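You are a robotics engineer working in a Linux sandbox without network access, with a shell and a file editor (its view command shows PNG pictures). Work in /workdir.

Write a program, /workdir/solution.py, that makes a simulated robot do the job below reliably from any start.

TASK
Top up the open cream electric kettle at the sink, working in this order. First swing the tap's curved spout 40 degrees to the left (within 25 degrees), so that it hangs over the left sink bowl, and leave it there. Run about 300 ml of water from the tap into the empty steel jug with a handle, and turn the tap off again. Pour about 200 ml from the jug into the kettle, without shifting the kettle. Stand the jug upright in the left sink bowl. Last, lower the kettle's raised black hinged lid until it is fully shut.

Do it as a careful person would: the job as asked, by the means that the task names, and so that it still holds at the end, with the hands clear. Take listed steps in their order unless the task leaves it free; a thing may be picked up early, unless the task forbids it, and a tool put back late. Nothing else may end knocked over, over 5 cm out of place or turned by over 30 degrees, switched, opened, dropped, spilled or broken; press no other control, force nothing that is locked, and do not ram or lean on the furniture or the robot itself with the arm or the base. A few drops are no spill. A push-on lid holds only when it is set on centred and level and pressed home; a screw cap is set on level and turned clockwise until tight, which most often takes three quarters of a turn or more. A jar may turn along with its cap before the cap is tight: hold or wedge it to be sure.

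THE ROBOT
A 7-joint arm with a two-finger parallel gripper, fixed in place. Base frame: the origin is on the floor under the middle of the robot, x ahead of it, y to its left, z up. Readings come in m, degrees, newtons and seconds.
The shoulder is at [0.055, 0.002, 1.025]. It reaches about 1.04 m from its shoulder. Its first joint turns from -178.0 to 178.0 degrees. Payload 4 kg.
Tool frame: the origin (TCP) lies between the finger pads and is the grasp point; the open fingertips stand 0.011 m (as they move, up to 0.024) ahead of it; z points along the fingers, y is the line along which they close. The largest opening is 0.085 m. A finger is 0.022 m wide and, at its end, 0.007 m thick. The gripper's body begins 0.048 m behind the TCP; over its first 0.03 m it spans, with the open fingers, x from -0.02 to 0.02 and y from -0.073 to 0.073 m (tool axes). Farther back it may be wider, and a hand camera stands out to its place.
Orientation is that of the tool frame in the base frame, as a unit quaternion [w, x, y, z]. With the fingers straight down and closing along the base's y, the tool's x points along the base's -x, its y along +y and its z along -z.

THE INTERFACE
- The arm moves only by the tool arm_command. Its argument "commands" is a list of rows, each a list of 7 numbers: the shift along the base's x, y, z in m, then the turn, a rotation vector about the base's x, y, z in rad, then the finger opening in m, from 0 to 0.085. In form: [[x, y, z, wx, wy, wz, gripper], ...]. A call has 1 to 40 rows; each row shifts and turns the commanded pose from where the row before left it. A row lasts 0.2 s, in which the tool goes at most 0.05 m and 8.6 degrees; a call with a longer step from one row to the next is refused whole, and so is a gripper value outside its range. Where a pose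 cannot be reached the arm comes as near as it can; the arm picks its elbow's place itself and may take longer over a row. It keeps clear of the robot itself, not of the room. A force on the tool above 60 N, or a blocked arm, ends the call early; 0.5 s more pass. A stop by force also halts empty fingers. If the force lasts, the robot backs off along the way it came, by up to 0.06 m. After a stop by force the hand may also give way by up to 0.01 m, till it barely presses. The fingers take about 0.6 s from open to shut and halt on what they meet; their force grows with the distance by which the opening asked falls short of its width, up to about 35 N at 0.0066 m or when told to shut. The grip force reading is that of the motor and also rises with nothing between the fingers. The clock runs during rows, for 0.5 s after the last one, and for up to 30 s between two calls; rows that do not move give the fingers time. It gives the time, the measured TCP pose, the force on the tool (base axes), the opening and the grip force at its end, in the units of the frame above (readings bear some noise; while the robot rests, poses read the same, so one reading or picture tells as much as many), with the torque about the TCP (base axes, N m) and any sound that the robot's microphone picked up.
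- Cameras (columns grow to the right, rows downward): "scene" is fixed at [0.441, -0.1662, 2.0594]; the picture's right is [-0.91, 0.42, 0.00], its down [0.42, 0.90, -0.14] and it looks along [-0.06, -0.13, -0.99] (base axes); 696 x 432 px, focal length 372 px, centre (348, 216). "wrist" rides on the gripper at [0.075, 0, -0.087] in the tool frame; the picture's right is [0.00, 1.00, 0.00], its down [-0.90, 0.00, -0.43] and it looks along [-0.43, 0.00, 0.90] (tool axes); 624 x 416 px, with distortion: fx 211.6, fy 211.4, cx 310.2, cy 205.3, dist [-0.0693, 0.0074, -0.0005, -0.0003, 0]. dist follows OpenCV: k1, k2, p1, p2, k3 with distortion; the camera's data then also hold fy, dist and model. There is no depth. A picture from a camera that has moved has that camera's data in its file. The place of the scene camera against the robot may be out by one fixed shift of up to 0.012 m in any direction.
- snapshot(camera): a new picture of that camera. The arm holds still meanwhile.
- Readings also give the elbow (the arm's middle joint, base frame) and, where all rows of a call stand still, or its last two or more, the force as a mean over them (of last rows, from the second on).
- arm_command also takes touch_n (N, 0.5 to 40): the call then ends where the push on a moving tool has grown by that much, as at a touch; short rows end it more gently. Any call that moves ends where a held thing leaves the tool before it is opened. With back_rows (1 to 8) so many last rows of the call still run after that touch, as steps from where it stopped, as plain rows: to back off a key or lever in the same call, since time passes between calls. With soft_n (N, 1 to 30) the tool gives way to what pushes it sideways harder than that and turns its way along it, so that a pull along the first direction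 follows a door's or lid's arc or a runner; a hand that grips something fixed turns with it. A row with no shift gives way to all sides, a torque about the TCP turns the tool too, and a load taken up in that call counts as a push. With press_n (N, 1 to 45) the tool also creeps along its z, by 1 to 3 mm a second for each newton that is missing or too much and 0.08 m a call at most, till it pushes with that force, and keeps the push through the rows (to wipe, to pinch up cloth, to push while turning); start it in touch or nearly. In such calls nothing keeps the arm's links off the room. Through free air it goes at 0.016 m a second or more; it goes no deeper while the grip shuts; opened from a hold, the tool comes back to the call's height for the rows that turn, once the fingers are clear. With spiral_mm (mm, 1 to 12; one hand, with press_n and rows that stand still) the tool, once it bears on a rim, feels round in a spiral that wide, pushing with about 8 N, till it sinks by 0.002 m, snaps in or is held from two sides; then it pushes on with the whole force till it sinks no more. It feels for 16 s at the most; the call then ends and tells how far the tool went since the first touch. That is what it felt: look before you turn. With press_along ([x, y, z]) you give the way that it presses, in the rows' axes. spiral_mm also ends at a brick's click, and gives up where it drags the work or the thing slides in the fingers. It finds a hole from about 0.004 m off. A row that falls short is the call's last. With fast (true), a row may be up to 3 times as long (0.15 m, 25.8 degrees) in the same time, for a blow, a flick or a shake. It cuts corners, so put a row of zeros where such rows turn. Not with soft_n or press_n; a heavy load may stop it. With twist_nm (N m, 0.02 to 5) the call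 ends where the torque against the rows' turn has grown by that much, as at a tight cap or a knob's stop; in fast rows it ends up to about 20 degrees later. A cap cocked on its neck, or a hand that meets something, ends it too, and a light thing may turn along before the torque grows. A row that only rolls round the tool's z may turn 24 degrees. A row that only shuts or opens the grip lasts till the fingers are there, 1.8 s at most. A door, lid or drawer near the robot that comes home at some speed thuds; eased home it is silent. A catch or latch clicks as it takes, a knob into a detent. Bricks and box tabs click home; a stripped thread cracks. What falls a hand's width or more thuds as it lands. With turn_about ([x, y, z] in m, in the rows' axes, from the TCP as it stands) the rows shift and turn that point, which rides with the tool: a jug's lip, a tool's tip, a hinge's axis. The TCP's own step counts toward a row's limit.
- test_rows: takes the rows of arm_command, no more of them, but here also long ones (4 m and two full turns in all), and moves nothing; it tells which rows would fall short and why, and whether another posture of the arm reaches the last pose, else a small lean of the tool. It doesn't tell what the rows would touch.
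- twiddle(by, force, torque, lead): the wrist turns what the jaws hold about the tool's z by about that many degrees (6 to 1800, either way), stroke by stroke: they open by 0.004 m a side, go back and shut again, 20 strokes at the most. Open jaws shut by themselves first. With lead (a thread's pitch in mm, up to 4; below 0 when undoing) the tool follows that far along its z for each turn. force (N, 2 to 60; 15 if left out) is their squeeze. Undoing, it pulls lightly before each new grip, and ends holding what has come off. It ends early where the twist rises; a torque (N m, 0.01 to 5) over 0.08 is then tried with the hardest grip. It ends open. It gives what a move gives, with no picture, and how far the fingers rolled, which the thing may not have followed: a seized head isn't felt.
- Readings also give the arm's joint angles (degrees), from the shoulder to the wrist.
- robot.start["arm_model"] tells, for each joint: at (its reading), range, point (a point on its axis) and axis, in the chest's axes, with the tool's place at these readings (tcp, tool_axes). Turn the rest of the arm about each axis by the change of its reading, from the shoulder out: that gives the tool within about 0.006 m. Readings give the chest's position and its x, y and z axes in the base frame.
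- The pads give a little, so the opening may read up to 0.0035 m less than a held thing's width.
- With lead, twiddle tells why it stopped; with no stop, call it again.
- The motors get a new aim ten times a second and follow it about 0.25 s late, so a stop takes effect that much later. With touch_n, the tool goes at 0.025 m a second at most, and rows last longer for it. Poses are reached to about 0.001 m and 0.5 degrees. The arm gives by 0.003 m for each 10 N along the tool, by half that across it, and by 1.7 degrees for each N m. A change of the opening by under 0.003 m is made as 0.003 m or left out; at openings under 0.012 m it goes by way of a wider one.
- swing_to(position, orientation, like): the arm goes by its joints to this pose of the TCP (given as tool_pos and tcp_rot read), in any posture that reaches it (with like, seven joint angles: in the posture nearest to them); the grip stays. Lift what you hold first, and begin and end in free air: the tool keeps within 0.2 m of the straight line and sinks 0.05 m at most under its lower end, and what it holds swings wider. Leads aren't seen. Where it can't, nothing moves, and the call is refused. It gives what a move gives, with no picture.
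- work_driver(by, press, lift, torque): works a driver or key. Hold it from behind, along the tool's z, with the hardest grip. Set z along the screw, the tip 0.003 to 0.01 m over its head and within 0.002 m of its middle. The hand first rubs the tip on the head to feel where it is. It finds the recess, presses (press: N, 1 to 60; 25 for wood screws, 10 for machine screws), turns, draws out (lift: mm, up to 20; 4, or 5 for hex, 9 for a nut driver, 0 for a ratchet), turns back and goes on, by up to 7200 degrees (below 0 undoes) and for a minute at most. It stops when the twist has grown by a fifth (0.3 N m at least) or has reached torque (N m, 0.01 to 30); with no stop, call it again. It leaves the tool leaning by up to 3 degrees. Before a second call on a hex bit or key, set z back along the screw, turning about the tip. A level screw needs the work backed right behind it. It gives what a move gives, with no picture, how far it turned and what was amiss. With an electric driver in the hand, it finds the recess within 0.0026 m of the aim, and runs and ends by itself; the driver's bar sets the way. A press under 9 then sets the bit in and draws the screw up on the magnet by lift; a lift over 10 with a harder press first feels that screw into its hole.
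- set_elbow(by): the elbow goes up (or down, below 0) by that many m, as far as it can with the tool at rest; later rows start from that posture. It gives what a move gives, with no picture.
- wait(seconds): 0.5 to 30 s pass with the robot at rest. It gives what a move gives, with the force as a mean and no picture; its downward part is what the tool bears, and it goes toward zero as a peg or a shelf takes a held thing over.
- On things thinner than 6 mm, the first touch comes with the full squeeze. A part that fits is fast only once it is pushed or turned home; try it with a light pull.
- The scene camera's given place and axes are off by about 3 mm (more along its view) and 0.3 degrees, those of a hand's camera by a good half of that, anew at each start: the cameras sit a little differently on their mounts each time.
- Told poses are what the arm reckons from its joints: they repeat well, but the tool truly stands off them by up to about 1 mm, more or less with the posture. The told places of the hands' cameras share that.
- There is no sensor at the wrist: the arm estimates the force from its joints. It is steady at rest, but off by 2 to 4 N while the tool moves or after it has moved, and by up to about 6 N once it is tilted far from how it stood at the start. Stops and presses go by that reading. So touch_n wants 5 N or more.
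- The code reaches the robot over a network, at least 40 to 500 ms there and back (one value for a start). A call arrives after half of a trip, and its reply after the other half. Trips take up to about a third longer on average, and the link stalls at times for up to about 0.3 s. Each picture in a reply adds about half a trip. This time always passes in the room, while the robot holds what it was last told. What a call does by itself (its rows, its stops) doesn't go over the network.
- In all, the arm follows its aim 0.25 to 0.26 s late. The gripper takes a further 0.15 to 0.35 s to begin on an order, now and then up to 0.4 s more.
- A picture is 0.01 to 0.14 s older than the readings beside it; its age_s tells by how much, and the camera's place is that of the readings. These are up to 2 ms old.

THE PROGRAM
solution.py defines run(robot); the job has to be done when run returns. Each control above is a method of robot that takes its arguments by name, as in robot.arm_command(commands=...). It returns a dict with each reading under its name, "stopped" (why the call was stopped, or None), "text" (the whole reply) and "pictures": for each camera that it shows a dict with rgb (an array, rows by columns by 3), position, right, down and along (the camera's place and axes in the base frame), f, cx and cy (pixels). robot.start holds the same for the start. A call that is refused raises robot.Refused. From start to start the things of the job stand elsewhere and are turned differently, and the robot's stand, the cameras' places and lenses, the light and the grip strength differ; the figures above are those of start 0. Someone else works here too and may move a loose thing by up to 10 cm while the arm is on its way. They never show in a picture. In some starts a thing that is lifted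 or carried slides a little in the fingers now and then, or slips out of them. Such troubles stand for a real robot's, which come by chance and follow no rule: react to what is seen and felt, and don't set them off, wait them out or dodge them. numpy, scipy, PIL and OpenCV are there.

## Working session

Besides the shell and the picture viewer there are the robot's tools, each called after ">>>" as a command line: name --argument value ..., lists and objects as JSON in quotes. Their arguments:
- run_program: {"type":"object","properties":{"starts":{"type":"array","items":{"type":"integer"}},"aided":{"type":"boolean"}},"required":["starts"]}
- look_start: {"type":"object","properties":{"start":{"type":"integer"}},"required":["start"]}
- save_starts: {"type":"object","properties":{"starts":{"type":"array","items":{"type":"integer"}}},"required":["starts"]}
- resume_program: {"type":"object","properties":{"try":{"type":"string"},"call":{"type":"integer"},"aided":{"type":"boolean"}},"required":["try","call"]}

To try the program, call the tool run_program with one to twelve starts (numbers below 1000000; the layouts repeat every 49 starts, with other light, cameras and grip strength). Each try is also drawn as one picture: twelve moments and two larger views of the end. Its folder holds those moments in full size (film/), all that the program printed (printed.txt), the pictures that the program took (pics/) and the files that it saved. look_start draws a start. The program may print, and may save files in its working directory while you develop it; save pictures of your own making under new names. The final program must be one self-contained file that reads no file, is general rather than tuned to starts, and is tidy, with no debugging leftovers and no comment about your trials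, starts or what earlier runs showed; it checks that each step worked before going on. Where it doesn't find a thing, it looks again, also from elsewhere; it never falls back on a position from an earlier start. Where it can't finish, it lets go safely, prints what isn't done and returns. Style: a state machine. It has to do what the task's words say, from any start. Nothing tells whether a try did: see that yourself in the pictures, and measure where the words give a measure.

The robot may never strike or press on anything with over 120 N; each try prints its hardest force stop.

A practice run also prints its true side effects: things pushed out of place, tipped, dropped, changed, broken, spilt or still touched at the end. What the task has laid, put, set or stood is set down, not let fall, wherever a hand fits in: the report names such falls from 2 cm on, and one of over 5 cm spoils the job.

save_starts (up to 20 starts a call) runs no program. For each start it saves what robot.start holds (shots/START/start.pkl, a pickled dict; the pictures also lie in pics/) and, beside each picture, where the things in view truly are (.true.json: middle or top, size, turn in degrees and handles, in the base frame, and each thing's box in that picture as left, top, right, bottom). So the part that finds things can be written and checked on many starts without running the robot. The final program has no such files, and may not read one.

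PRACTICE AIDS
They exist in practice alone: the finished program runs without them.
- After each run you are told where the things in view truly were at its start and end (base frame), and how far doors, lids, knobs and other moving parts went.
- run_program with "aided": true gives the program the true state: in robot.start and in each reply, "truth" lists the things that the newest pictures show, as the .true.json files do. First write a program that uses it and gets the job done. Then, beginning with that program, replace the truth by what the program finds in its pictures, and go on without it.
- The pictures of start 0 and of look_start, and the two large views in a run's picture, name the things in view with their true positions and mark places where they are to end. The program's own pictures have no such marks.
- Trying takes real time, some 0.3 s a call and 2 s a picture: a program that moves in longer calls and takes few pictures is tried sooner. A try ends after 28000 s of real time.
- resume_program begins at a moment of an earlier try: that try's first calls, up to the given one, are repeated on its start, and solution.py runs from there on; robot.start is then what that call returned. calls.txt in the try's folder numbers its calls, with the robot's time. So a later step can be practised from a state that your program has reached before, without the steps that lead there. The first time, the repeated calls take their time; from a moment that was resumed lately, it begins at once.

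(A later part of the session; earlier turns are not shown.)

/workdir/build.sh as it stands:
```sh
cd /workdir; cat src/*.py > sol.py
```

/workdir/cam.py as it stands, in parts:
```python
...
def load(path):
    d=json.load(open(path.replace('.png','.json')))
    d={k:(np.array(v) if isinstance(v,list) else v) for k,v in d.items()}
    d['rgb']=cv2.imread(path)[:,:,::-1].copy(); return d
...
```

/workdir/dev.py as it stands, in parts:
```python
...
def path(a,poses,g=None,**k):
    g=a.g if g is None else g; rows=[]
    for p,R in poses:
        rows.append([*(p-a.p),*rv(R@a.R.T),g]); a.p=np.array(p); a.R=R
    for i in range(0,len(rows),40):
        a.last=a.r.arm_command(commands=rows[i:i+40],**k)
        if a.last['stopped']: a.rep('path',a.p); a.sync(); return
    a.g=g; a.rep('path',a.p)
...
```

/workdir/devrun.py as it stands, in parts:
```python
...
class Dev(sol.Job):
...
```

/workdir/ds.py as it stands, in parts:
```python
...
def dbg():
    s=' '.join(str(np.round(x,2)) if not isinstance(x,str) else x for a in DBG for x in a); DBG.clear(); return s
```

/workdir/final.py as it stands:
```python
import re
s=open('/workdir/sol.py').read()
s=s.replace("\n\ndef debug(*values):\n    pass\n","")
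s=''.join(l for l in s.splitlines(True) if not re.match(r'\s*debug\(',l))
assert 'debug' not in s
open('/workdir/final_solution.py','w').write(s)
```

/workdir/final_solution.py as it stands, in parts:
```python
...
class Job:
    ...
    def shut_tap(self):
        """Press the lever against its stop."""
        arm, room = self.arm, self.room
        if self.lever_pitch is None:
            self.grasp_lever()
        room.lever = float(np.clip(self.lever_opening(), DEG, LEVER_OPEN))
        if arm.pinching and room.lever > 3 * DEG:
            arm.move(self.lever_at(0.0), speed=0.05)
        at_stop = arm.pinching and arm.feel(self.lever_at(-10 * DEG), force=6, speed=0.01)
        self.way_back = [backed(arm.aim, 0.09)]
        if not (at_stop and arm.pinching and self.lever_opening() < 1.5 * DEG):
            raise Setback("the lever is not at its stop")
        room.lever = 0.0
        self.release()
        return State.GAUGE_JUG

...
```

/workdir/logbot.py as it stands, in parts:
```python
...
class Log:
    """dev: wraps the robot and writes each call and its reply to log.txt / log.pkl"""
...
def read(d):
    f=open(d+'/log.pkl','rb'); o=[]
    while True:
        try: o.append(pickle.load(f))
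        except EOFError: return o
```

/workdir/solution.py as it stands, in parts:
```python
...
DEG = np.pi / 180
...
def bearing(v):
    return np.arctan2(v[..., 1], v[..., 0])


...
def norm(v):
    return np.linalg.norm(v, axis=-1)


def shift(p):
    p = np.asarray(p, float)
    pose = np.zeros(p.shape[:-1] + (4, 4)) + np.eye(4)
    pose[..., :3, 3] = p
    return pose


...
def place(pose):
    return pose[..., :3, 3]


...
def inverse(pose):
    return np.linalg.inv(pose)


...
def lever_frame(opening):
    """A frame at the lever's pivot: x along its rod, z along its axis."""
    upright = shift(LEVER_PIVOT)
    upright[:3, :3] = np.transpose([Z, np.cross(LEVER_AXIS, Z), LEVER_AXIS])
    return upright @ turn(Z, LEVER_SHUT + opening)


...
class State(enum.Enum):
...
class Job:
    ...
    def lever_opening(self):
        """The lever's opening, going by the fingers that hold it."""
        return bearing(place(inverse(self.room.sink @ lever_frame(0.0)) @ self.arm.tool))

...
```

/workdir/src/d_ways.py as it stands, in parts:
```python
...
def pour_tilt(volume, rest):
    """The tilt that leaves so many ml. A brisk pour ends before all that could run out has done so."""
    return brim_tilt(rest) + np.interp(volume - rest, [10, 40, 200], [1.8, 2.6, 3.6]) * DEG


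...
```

```bash
cd /workdir; cp solution.py fallback_037.py; ls runs/037_start383/film; sed -n 28,110p runs/037_start383/calls.txt | tr '\n' ';'; ls runs/037_start383/pics/*.png | xargs -n1 basename | tr '\n' ' '
```

```text
00_0s.png
01_23s.png
02_49s.png
03_79s.png
04_110s.png
05_141s.png
06_176s.png
07_221s.png
08_271s.png
09_337s.png
10_422s.png
11_503s.png
28 74.6 s snapshot;29 79.2 s arm_command;30 81.2 s arm_command;31 83.0 s arm_command;32 83.2 s snapshot;33 87.0 s arm_command;34 87.2 s snapshot;35 97.3 s arm_command;36 97.6 s snapshot;37 101.1 s arm_command;38 103.8 s arm_command;39 105.7 s arm_command;40 107.7 s arm_command;41 107.9 s snapshot;42 110.1 s arm_command;43 114.0 s arm_command;44 120.8 s swing_to;45 124.8 s swing_to;46 126.4 s arm_command;47 131.3 s arm_command;48 133.3 s arm_command;49 133.5 s snapshot;50 135.5 s arm_command;51 141.2 s arm_command;52 142.8 s arm_command;53 144.7 s arm_command;54 147.0 s arm_command;55 148.7 s swing_to;56 153.7 s arm_command;57 155.4 s arm_command;58 157.1 s arm_command;59 158.8 s arm_command;60 161.0 s arm_command;61 163.1 s arm_command;62 166.6 s swing_to;63 168.5 s swing_to;64 170.5 s swing_to;65 173.5 s swing_to;66 176.5 s swing_to;67 179.5 s swing_to;68 181.0 s arm_command;69 186.0 s arm_command;70 187.7 s arm_command;71 189.4 s arm_command;72 191.2 s arm_command;73 193.5 s arm_command;74 195.7 s arm_command;75 197.6 s arm_command;76 202.8 s swing_to;77 206.0 s swing_to;78 208.4 s swing_to;79 210.8 s swing_to;80 213.9 s arm_command;81 214.2 s snapshot;82 217.8 s arm_command;83 221.3 s swing_to;84 224.8 s swing_to;85 228.1 s arm_command;86 228.3 s snapshot;87 230.9 s arm_command;88 234.6 s arm_command;89 240.1 s swing_to;90 243.5 s swing_to;91 246.9 s swing_to;92 248.5 s arm_command;93 253.4 s arm_command;94 255.4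 s arm_command;95 255.7 s snapshot;96 257.6 s arm_command;97 262.6 s arm_command;98 264.1 s arm_command;99 266.3 s arm_command;100 268.6 s arm_command;101 270.8 s arm_command;102 272.8 s arm_command;103 278.9 s swing_to;104 282.9 s swing_to;105 286.0 s swing_to;106 289.0 s arm_command;107 289.2 s snapshot;108 293.0 s arm_command;109 295.8 s swing_to;110 299.7 s swing_to;000_scene.png 000_wrist.png 001_scene.png 005_wrist.png 009_wrist.png 025_wrist.png 029_wrist.png 034_wrist.png 038_wrist.png 043_wrist.png 046_wrist.png 049_wrist.png 055_wrist.png 066_scene.png 106_wrist.png 112_wrist.png 123_scene.png 137_wrist.png 143_wrist.png 150_wrist.png 154_wrist.png 165_wrist.png 167_wrist.png 170_wrist.png 177_wrist.png 182_wrist.png 184_wrist.png 186_wrist.png 188_wrist.png 191_wrist.png 195_wrist.png 199_wrist.png 204_wrist.png 208_wrist.png 212_wrist.png 221_wrist.png 
```

View /workdir/runs/037_start383/film.png

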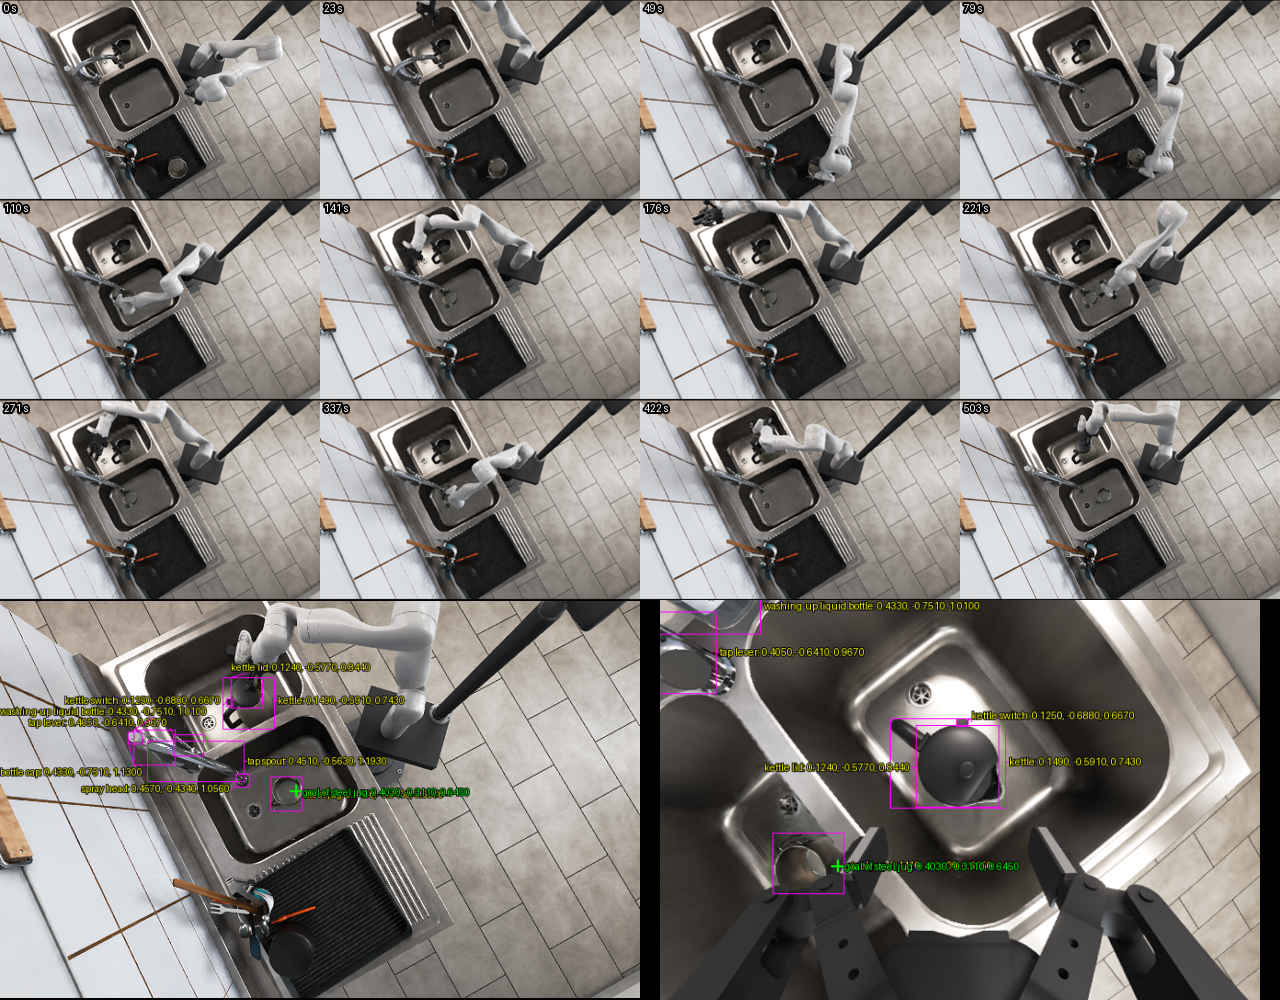

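```bash
cd /workdir; cat > ends.py <<'E'
import sys,glob,cv2,numpy as np
fs=sorted(glob.glob(f'runs/{sys.argv[1]}_start*/film.png')); ims=[]
for f in fs:
    im=cv2.imread(f)[600:1000]; im=cv2.resize(im,None,fx=0.5,fy=0.5,interpolation=cv2.INTER_AREA)
    cv2.putText(im,f.split('/')[1],(3,14),0,0.5,(0,0,255),2); ims.append(im)
while len(ims)%3: ims.append(0*ims[0])
cv2.imwrite('v/a.png',np.vstack([np.hstack(ims[i:i+3]) for i in range(0,len(ims),3)]))
E
python3 ends.py 037
```

```text
(no output)
```

View /workdir/v/a.png

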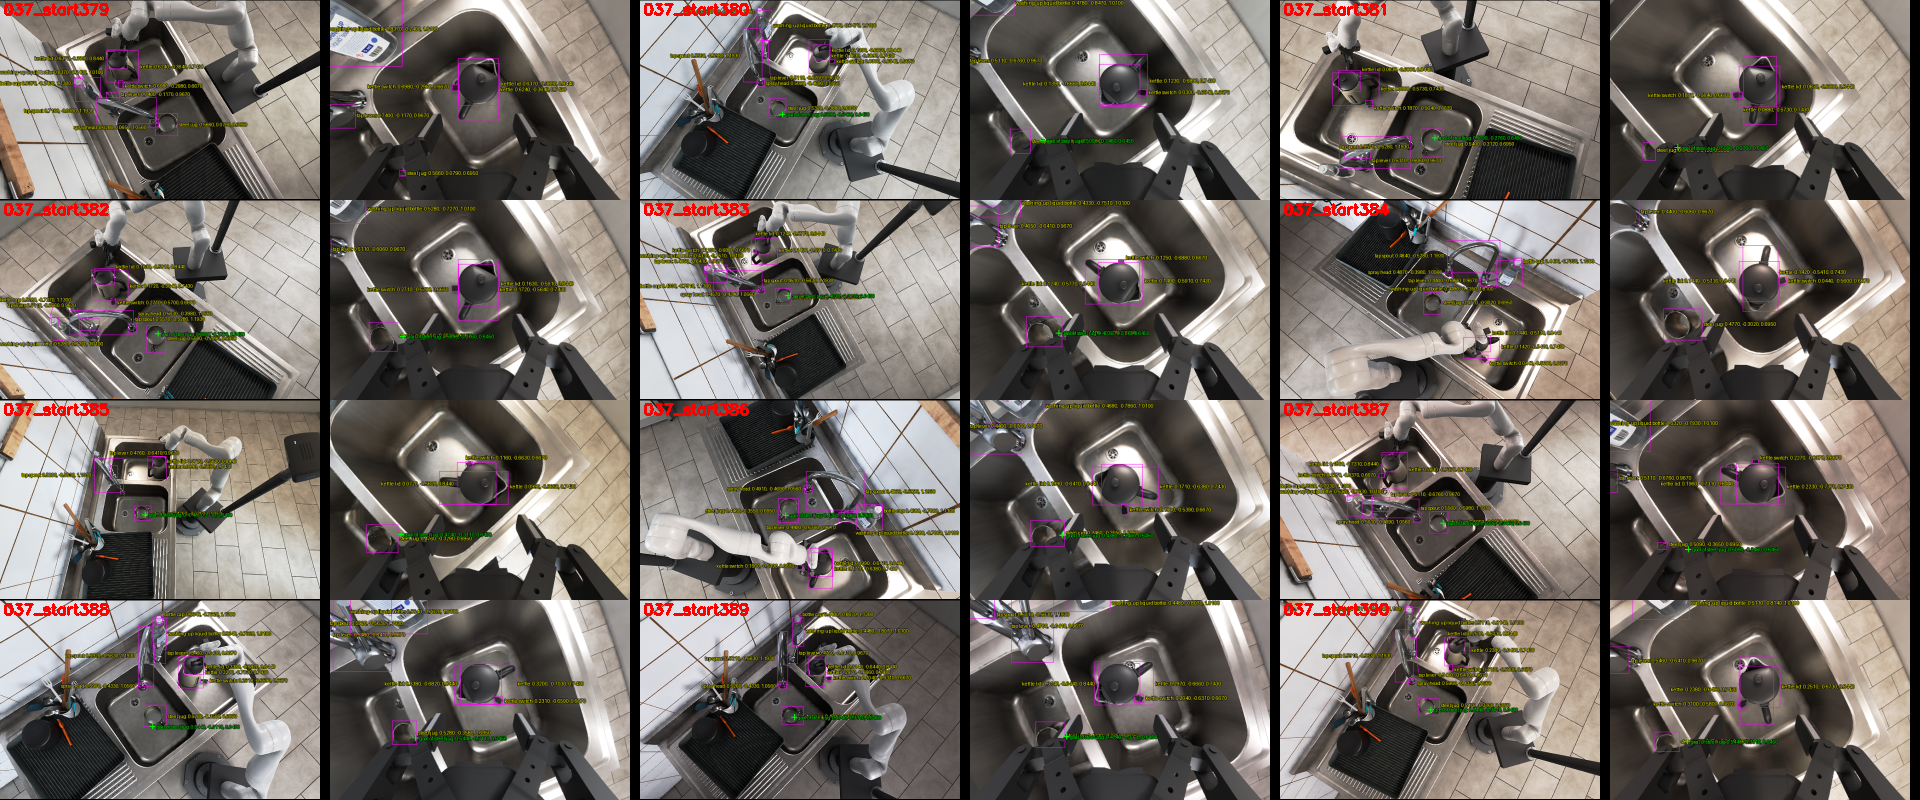

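```bash
cd /workdir; cat logbot.py; cat > exp_lever.py <<'E'
import sys; sys.path.insert(0,'/workdir')
from devrun import *
class Lv(Dev):
    def shut_tap(s):
        arm=s.arm; real=arm.feel
        def feel(*a,**k):
            o=s.lever_opening(); f=arm.reading['force']; r=real(*a,**k)
            print('feel',r,arm.reading['stopped'],'opening %.1f -> %.1f'%(o/DEG,s.lever_opening()/DEG),'width %.4f'%arm.width,f,arm.reading['force'],'pitch',np.round(np.array(s.lever_pitch)/DEG,0),[(t['name'],t.get('turned_to',t.get('angle'))) for t in arm.reading.get('truth',[]) if 'lever' in t['name']]); return r
        arm.feel=feel
        try: return Dev.shut_tap(s)
        finally: del arm.feel
    def take_jug(s): return State.DONE
def run(robot): Lv(Log(robot)).run()
E
printf "import sys; sys.path.insert(0,'/workdir')\nfrom exp_lever import run\n" > solution.py; grep -n "def lever_frame" -A12 src/*.py; grep -n "def lever_grip" -A25 src/*.py; grep -n "^LEVER\|^LEAST_DOSE" src/*.py
```

```text
import pickle, time, numpy as np
class Log:
    """dev: wraps the robot and writes each call and its reply to log.txt / log.pkl"""
    def __init__(s,r): s._r=r; s._n=0; s._f=open('log.txt','w'); s._p=open('log.pkl','wb'); s.start=r.start; s.Refused=r.Refused
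    def __getattr__(s,name):
        f=getattr(s._r,name)
        def g(**k):
            s._n+=1; t0=time.time()
            try: r=f(**k)
            except s.Refused as e: print(s._n,name,'REFUSED',e,k if name=='swing_to' else '',file=s._f,flush=True); raise
            a={x:(('%d rows gap %.3f'%(len(y),y[-1][-1])) if x=='commands' else (np.round(y,3).tolist() if isinstance(y,list) else y)) for x,y in k.items()}
            lines=[l for l in r['text'].split('\n') if not l.startswith(('chest','elbow','torque','joints allow','tcp_rot'))]
            print(s._n,name,'%.1fs'%(time.time()-t0),a,' | '.join(lines)[:420],file=s._f,flush=True)
            pickle.dump((s._n,name,k,{x:y for x,y in r.items() if x!='pictures'}),s._p); s._p.flush()
            return r
        return g
def read(d):
    f=open(d+'/log.pkl','rb'); o=[]
    while True:
        try: o.append(pickle.load(f))
        except EOFError: return o
src/a_head.py:185:def lever_frame(opening):
src/a_head.py-186-    """A frame at the lever's pivot: x along its rod, z along its axis."""
src/a_head.py-187-    upright = shift(LEVER_PIVOT)
src/a_head.py-188-    upright[:3, :3] = np.transpose([Z, np.cross(LEVER_AXIS, Z), LEVER_AXIS])
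src/a_head.py-189-    return upright @ turn(Z, LEVER_SHUT + opening)
src/a_head.py-190-
src/a_head.py-191-
src/a_head.py-192-def lid_frame(opening):
src/a_head.py-193-    """A frame at the kettle's hinge: x along the lid, z out of its top."""
src/a_head.py-194-    return shift(HINGE) @ turn(Z, np.pi) @ turn(Y, -opening)
src/a_head.py-195-
src/a_head.py-196-
src/a_head.py-197-def bowl_depth(points, bowl):
src/d_ways.py:48:def lever_grip(room, pitch, opening):
src/d_ways.py-49-    return backed(room.sink @ lever_frame(opening) @ shift(0.075 * X) @ turn(Y, -pitch), 0.008)
src/d_ways.py-50-
src/d_ways.py-51-
src/d_ways.py-52-def plan_lever(arm):
src/d_ways.py-53-    """The posture to begin in, and the hand's pitch against the lever's axis."""
src/d_ways.py-54-    pitch = np.array([15, 25, 35, 45, 55]) * DEG
src/d_ways.py-55-    first, opened, shut = (lever_grip(arm.room, pitch, opening)
src/d_ways.py-56-                           for opening in (arm.room.lever, LEVER_OPEN, 0.0))
src/d_ways.py-57-    trial = Rehearsal(arm, 2 * np.abs(pitch - 30 * DEG), backed(first, 0.09))
src/d_ways.py-58-    trial.follow([first], 0.03, touching=("lever",), margin=0.002)
src/d_ways.py-59-    trial.follow([opened, shut], 0.01, touching=("lever",), margin=0.002)
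src/d_ways.py-60-    way, posture = trial.best("the tap's lever")
src/d_ways.py-61-    return posture, pitch[way]
src/d_ways.py-62-
src/d_ways.py-63-
src/d_ways.py-64-def pinch(jug, azimuth, side, lean):
src/d_ways.py-65-    """The hand with a finger on each face of the jug's wall, to its left or right."""
src/d_ways.py-66-    spot = np.asarray(side)[..., None] * PINCH_R * heading(azimuth + np.pi / 2) - PINCH_DEPTH * Z
src/d_ways.py-67-    return leaning(place(jug) + spot, azimuth, lean)
src/d_ways.py-68-
src/d_ways.py-69-
src/d_ways.py-70-def pinch_choices(arm, leans):
src/d_ways.py-71-    """Azimuth, side, lean and cost of the pinches that keep off the jug's handle.
src/d_ways.py-72-
src/d_ways.py-73-    The more the fingers lean, the less of the curved wall they bear on, and the worse they hold.
src/a_head.py:36:LEVER_PIVOT = np.array([-0.033, -0.010, 0.959])
src/a_head.py:37:LEVER_AXIS = np.array([0.9435, 0.3313, 0.0])
src/a_head.py:38:LEVER_SHUT = 40 * DEG  # from the vertical
src/a_head.py:39:LEVER_OPEN = 16 * DEG
src/d_ways.py:11:LEVER_FORTH = [share * LEVER_OPEN for share in (0.25, 0.5, 0.75, 1.0)]  # row by row
src/d_ways.py:12:LEVER_BACK = [share * LEVER_OPEN for share in (0.75, 0.5, 0.25, 0.0, -0.19, -0.19)]
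src/d_ways.py:13:LEAST_DOSE = 1.4  # the seconds' worth of water that run when the one follows on the other
```

>>> run_program --starts '[383,334]' --aided true

```text
start 383: the program ran to its end; ended at 328 s after 125 calls; force stops 0; side effects: none; picture: runs/038_start383/film.png
truly, at the start (base frame, m): tap spout middle [0.389, -0.584, 1.193], turned to 0.0 degrees (shut 0.0, open 75.0); steel jug middle [0.836, 0.035, 0.96], turned 166.0 degrees; kettle middle [0.149, -0.591, 0.743], turned -28.0 degrees; left sink bowl top [0.403, -0.311, 0.645], turned -135.0 degrees; kettle lid middle [0.168, -0.601, 0.901], turned to 81.8 degrees (shut 0.0, open 82.0)
truly, at the end (base frame, m): tap spout middle [0.45, -0.563, 1.193], turned to -40.2 degrees (shut 0.0, open 75.0); steel jug middle [0.467, -0.449, 0.695], turned 64.0 degrees; kettle middle [0.149, -0.591, 0.743], turned -28.0 degrees; left sink bowl top [0.403, -0.311, 0.645], turned -135.0 degrees; kettle lid middle [0.168, -0.601, 0.901], turned to 81.8 degrees (shut 0.0, open 82.0); spray head middle [0.456, -0.434, 1.056], turned to 9.9 degrees (shut 0.0, open 30.0); tap lever middle [0.405, -0.641, 0.967], turned to -0.0 degrees (shut 0.0, open 50.0)
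truly, parts that move: tap spout turns from 0 (shut) to 75 (open) degrees: 0 at the start, -40.2 to 0 on the way, -40.2 at the end; kettle lid turns from 0 (shut) to 82 (open) degrees: 81.8 at the start, 81.8 to 81.8 on the way, 81.8 at the end; spray head turns from 0 (shut) to 30 (open) degrees: 10 at the start, 9.9 to 10 on the way, 9.9 at the end; teal tongs arm turns from -3 (shut) to 4 (open) degrees: -1.7 at the start, -1.7 to -1.7 on the way, -1.7 at the end; tongs arm turns from 0 (shut) to 20 (open) degrees: -0 at the start, -0 to -0 on the way, -0 at the end; tap lever turns from 0 (shut) to 50 (open) degrees: 0 at the start, 0 to 15.6 on the way, -0 at the end; kettle switch turns from 0 (shut) to 14 (open) degrees: 0 at the start, 0 to 0 on the way, 0 at the end
Trying to pick up the jug: the jug gives way in the fingers.
feel True stopped in row 3: the force on the tool changed by as much as was asked; the commanded pose now lies on the row's line, as far along as the tool got opening 1.8 -> 1.9 width 0.0100 [0.5, -9.5, 0.7] [1.3, -4.4, 0.2] pitch 25.0 [('tap lever', None)]
Trying to turn the tap off: the lever is not at its stop.
feel False None opening 1.7 -> -0.6 width 0.0304 [1.5, -1.2, 0.8] [0.6, -0.6, 2.1] pitch 15.0 [('tap lever', None)]
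feel True stopped in row 4: the force on the tool changed by as much as was asked; the commanded pose now lies on the row's line, as far along as the tool got opening 2.6 -> 2.1 width 0.0100 [0.9, -5.3, 1.5] [2.0, -0.2, 1.9] pitch 15.0 [('tap lever', None)]
Trying to turn the tap off: the lever is not at its stop.
feel False None opening 2.9 -> 0.8 width 0.0304 [1.3, 0.6, 2.9] [1.6, 0.4, 2.5] pitch 15.0 [('tap lever', None)]
feel True stopped in row 5: the force on the tool changed by as much as was asked; the commanded pose now lies on the row's line, as far along as the tool got opening 2.6 -> 2.0 width 0.0096 [1.3, -5.2, 2.2] [-0.3, -1.3, 2.4] pitch 15.0 [('tap lever', None)]
Trying to turn the tap off: the lever is not at its stop.
feel False None opening 2.5 -> 0.8 width 0.0304 [-0.8, 1.4, 0.4] [-1.4, 0.9, 2.6] pitch 25.0 [('tap lever', None)]
feel True stopped in row 4: the force on the tool changed by as much as was asked; the commanded pose now lies on the row's line, as far along as the tool got opening 2.2 -> 1.2 width 0.0100 [0.6, -2.0, 1.8] [-0.4, 0.6, 1.8] pitch 25.0 [('tap lever', None)]
feel True stopped in row 4: the force on the tool changed by as much as was asked; the commanded pose now lies on the row's line, as far along as the tool got opening 1.3 -> 1.3 width 0.0100 [2.5, -11.0, 2.8] [2.3, -4.8, 0.9] pitch 25.0 [('tap lever', None)]
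Ran about 303 ml and poured about 0 ml.
Not done: pour the right amount into the kettle; stand the jug in the left bowl; shut the lid.

start 334: the program ran to its end; ended at 214 s after 71 calls; force stops 0; side effects: none; picture: runs/038_start334/film.png
truly, at the start (base frame, m): tap spout middle [0.389, -0.584, 1.193], turned to 0.0 degrees (shut 0.0, open 75.0); steel jug middle [0.836, 0.035, 0.96], turned 166.0 degrees; kettle middle [0.149, -0.591, 0.743], turned -28.0 degrees; left sink bowl top [0.403, -0.311, 0.645], turned -135.0 degrees; kettle lid middle [0.168, -0.601, 0.901], turned to 81.8 degrees (shut 0.0, open 82.0)
truly, at the end (base frame, m): tap spout middle [0.451, -0.563, 1.193], turned to -40.3 degrees (shut 0.0, open 75.0); steel jug middle [0.47, -0.455, 0.695], turned 75.0 degrees; kettle middle [0.149, -0.591, 0.743], turned -28.0 degrees; left sink bowl top [0.403, -0.311, 0.645], turned -135.0 degrees; kettle lid middle [0.168, -0.601, 0.901], turned to 81.8 degrees (shut 0.0, open 82.0); spray head middle [0.457, -0.434, 1.056], turned to 10.0 degrees (shut 0.0, open 30.0); tap lever middle [0.405, -0.641, 0.967], turned to -0.0 degrees (shut 0.0, open 50.0); kettle switch middle [0.125, -0.688, 0.667], turned to 0.0 degrees (shut 0.0, open 14.0)
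truly, parts that move: tap spout turns from 0 (shut) to 75 (open) degrees: 0 at the start, -40.3 to 0 on the way, -40.3 at the end; kettle lid turns from 0 (shut) to 82 (open) degrees: 81.8 at the start, 81.8 to 81.8 on the way, 81.8 at the end; spray head turns from 0 (shut) to 30 (open) degrees: 10 at the start, 10 to 10 on the way, 10 at the end; tap lever turns from 0 (shut) to 50 (open) degrees: 0 at the start, 0 to 16.9 on the way, -0 at the end; teal tongs arm turns from -3 (shut) to 4 (open) degrees: -1.7 at the start, -1.7 to -1.7 on the way, -1.7 at the end; tongs arm turns from 0 (shut) to 20 (open) degrees: -0 at the start, -0 to -0 on the way, -0 at the end; kettle switch turns from 0 (shut) to 14 (open) degrees: 0 at the start, 0 to 0 on the way, 0 at the end
feel True stopped in row 4: the force on the tool changed by as much as was asked; the commanded pose now lies on the row's line, as far along as the tool got opening -1.7 -> -1.7 width 0.0104 [-1.3, -4.6, -0.9] [-2.4, -1.5, 1.7] pitch 25.0 [('tap lever', None)]
feel True stopped in row 4: the force on the tool changed by as much as was asked; the commanded pose now lies on the row's line, as far along as the tool got opening -1.8 -> -1.8 width 0.0104 [-1.7, -3.8, -1.5] [-2.2, -0.9, -0.6] pitch 25.0 [('tap lever', None)]
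Ran about 306 ml and poured about 0 ml.
Not done: pour the right amount into the kettle; stand the jug in the left bowl; shut the lid.
```

```bash
cd /workdir; cp fallback_037.py solution.py; export OMP_NUM_THREADS=1; grep -m3 " sink " runs/038_start383/dbg.txt; grep -m3 " sink " runs/038_start334/dbg.txt; cat > t36.py <<'E'
from ds import *
from logbot import read
import os
o=[]
for d in sorted(glob.glob('runs/0[23][0-9]_start*')):
    if not os.path.exists(d+'/log.pkl') or not os.path.exists(d+'/dbg.txt'): continue
    fs=sorted(glob.glob(d+'/view_*.pkl'))
    if len(fs)<6: continue
    sink=pickle.load(open(fs[5],'rb'))['sink']
    if sink is None: continue
    L=read(d); r=[]
    for n,name,k,x in L:
        if name=='arm_command' and k.get('touch_n')==6:
            p=place(inverse(sink@lever_frame(0.0))@shift(x['tool_pos']))
            if abs(p[2])<0.03 and 0.04<norm(p[:2])<0.1: r.append(round(bearing(p)/DEG,1))
    if r: o.append((r[0],d[5:]))
o.sort(); print(len(o)); print([x[0] for x in o]); print(o[-6:])
E
python3 t36.py
```

```text
view 2 call 4 t=9 w=0.0852 survey.look_at wrist  sink [ -3. -22.   0.  -0.] jug [ -8. -11.  -7.  14.]
view 3 call 7 t=20 w=0.0852 survey.look_at wrist  sink [ -3. -22.   0.  -0.] jug [ -8. -11.  -7.  14.]
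view 4 call 18 t=49 w=0.0848 find_jug.look_at wrist  sink [-1.  4.  0. -0.] jug [ -8. -11.  -7.  14.] kettle [ 1.  0.  0. -2.]
view 2 call 3 t=14 w=0.0853 survey.look_at wrist  sink [ 3. -6.  0.  0.] jug [ 0. -6. -4. 14.]
view 3 call 6 t=25 w=0.0853 survey.look_at wrist  sink [ 3. -6.  0.  0.] jug [ 0. -6. -4. 14.]
view 4 call 17 t=56 w=0.0850 find_jug.look_at wrist  sink [ 1. -1.  0. -0.] jug [ 0. -6. -4. 14.] kettle [ 3. -3. -0. -2.]
59
[np.float64(-3.0), np.float64(-3.0), np.float64(-2.9), np.float64(-2.7), np.float64(-2.6), np.float64(-2.6), np.float64(-2.6), np.float64(-2.5), np.float64(-2.4), np.float64(-2.1), np.float64(-2.1), np.float64(-2.0), np.float64(-1.9), np.float64(-1.8), np.float64(-1.8), np.float64(-1.8), np.float64(-1.7), np.float64(-1.7), np.float64(-1.7), np.float64(-1.6), np.float64(-1.6), np.float64(-1.6), np.float64(-1.5), np.float64(-1.4), np.float64(-1.4), np.float64(-1.4), np.float64(-1.3), np.float64(-1.3), np.float64(-1.3), np.float64(-1.3), np.float64(-1.3), np.float64(-1.3), np.float64(-1.3), np.float64(-1.2), np.float64(-1.2), np.float64(-1.2), np.float64(-1.2), np.float64(-1.1), np.float64(-1.1), np.float64(-1.1), np.float64(-1.1), np.float64(-1.1), np.float64(-1.0), np.float64(-0.9), np.float64(-0.9), np.float64(-0.9), np.float64(-0.8), np.float64(-0.8), np.float64(-0.6), np.float64(-0.5), np.float64(-0.5), np.float64(-0.4), np.float64(-0.4), np.float64(-0.1), np.float64(0.0), np.float64(0.2), np.float64(0.4), np.float64(1.2), np.float64(1.9)]
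[(np.float64(-0.1), '028_start308'), (np.float64(0.0), '029_start322'), (np.float64(0.2), '035_start370'), (np.float64(0.4), '036_start370'), (np.float64(1.2), '023_start205'), (np.float64(1.9), '038_start383')]
```

```bash
cd /workdir; python3 - <<'E'
def rep(p,a,b):
    s=open(p).read(); assert s.count(a)==1,(a,s.count(a)); open(p,'w').write(s.replace(a,b))
rep('src/e_job.py',"self.lever_opening() < 1.5 * DEG","self.lever_opening() < 4 * DEG")
rep('src/d_ways.py',"[1.8, 2.6, 3.6]","[1.8, 2.8, 4.2]")
E
sh build.sh; python3 final.py; diff fallback_037.py final_solution.py; cp final_solution.py solution.py; python3 -m py_compile solution.py
```

```text
1260c1260
<     return brim_tilt(rest) + np.interp(volume - rest, [10, 40, 200], [1.8, 2.6, 3.6]) * DEG
---
>     return brim_tilt(rest) + np.interp(volume - rest, [10, 40, 200], [1.8, 2.8, 4.2]) * DEG
1758c1758
<         if not (at_stop and arm.pinching and self.lever_opening() < 1.5 * DEG):
---
>         if not (at_stop and arm.pinching and self.lever_opening() < 4 * DEG):
```

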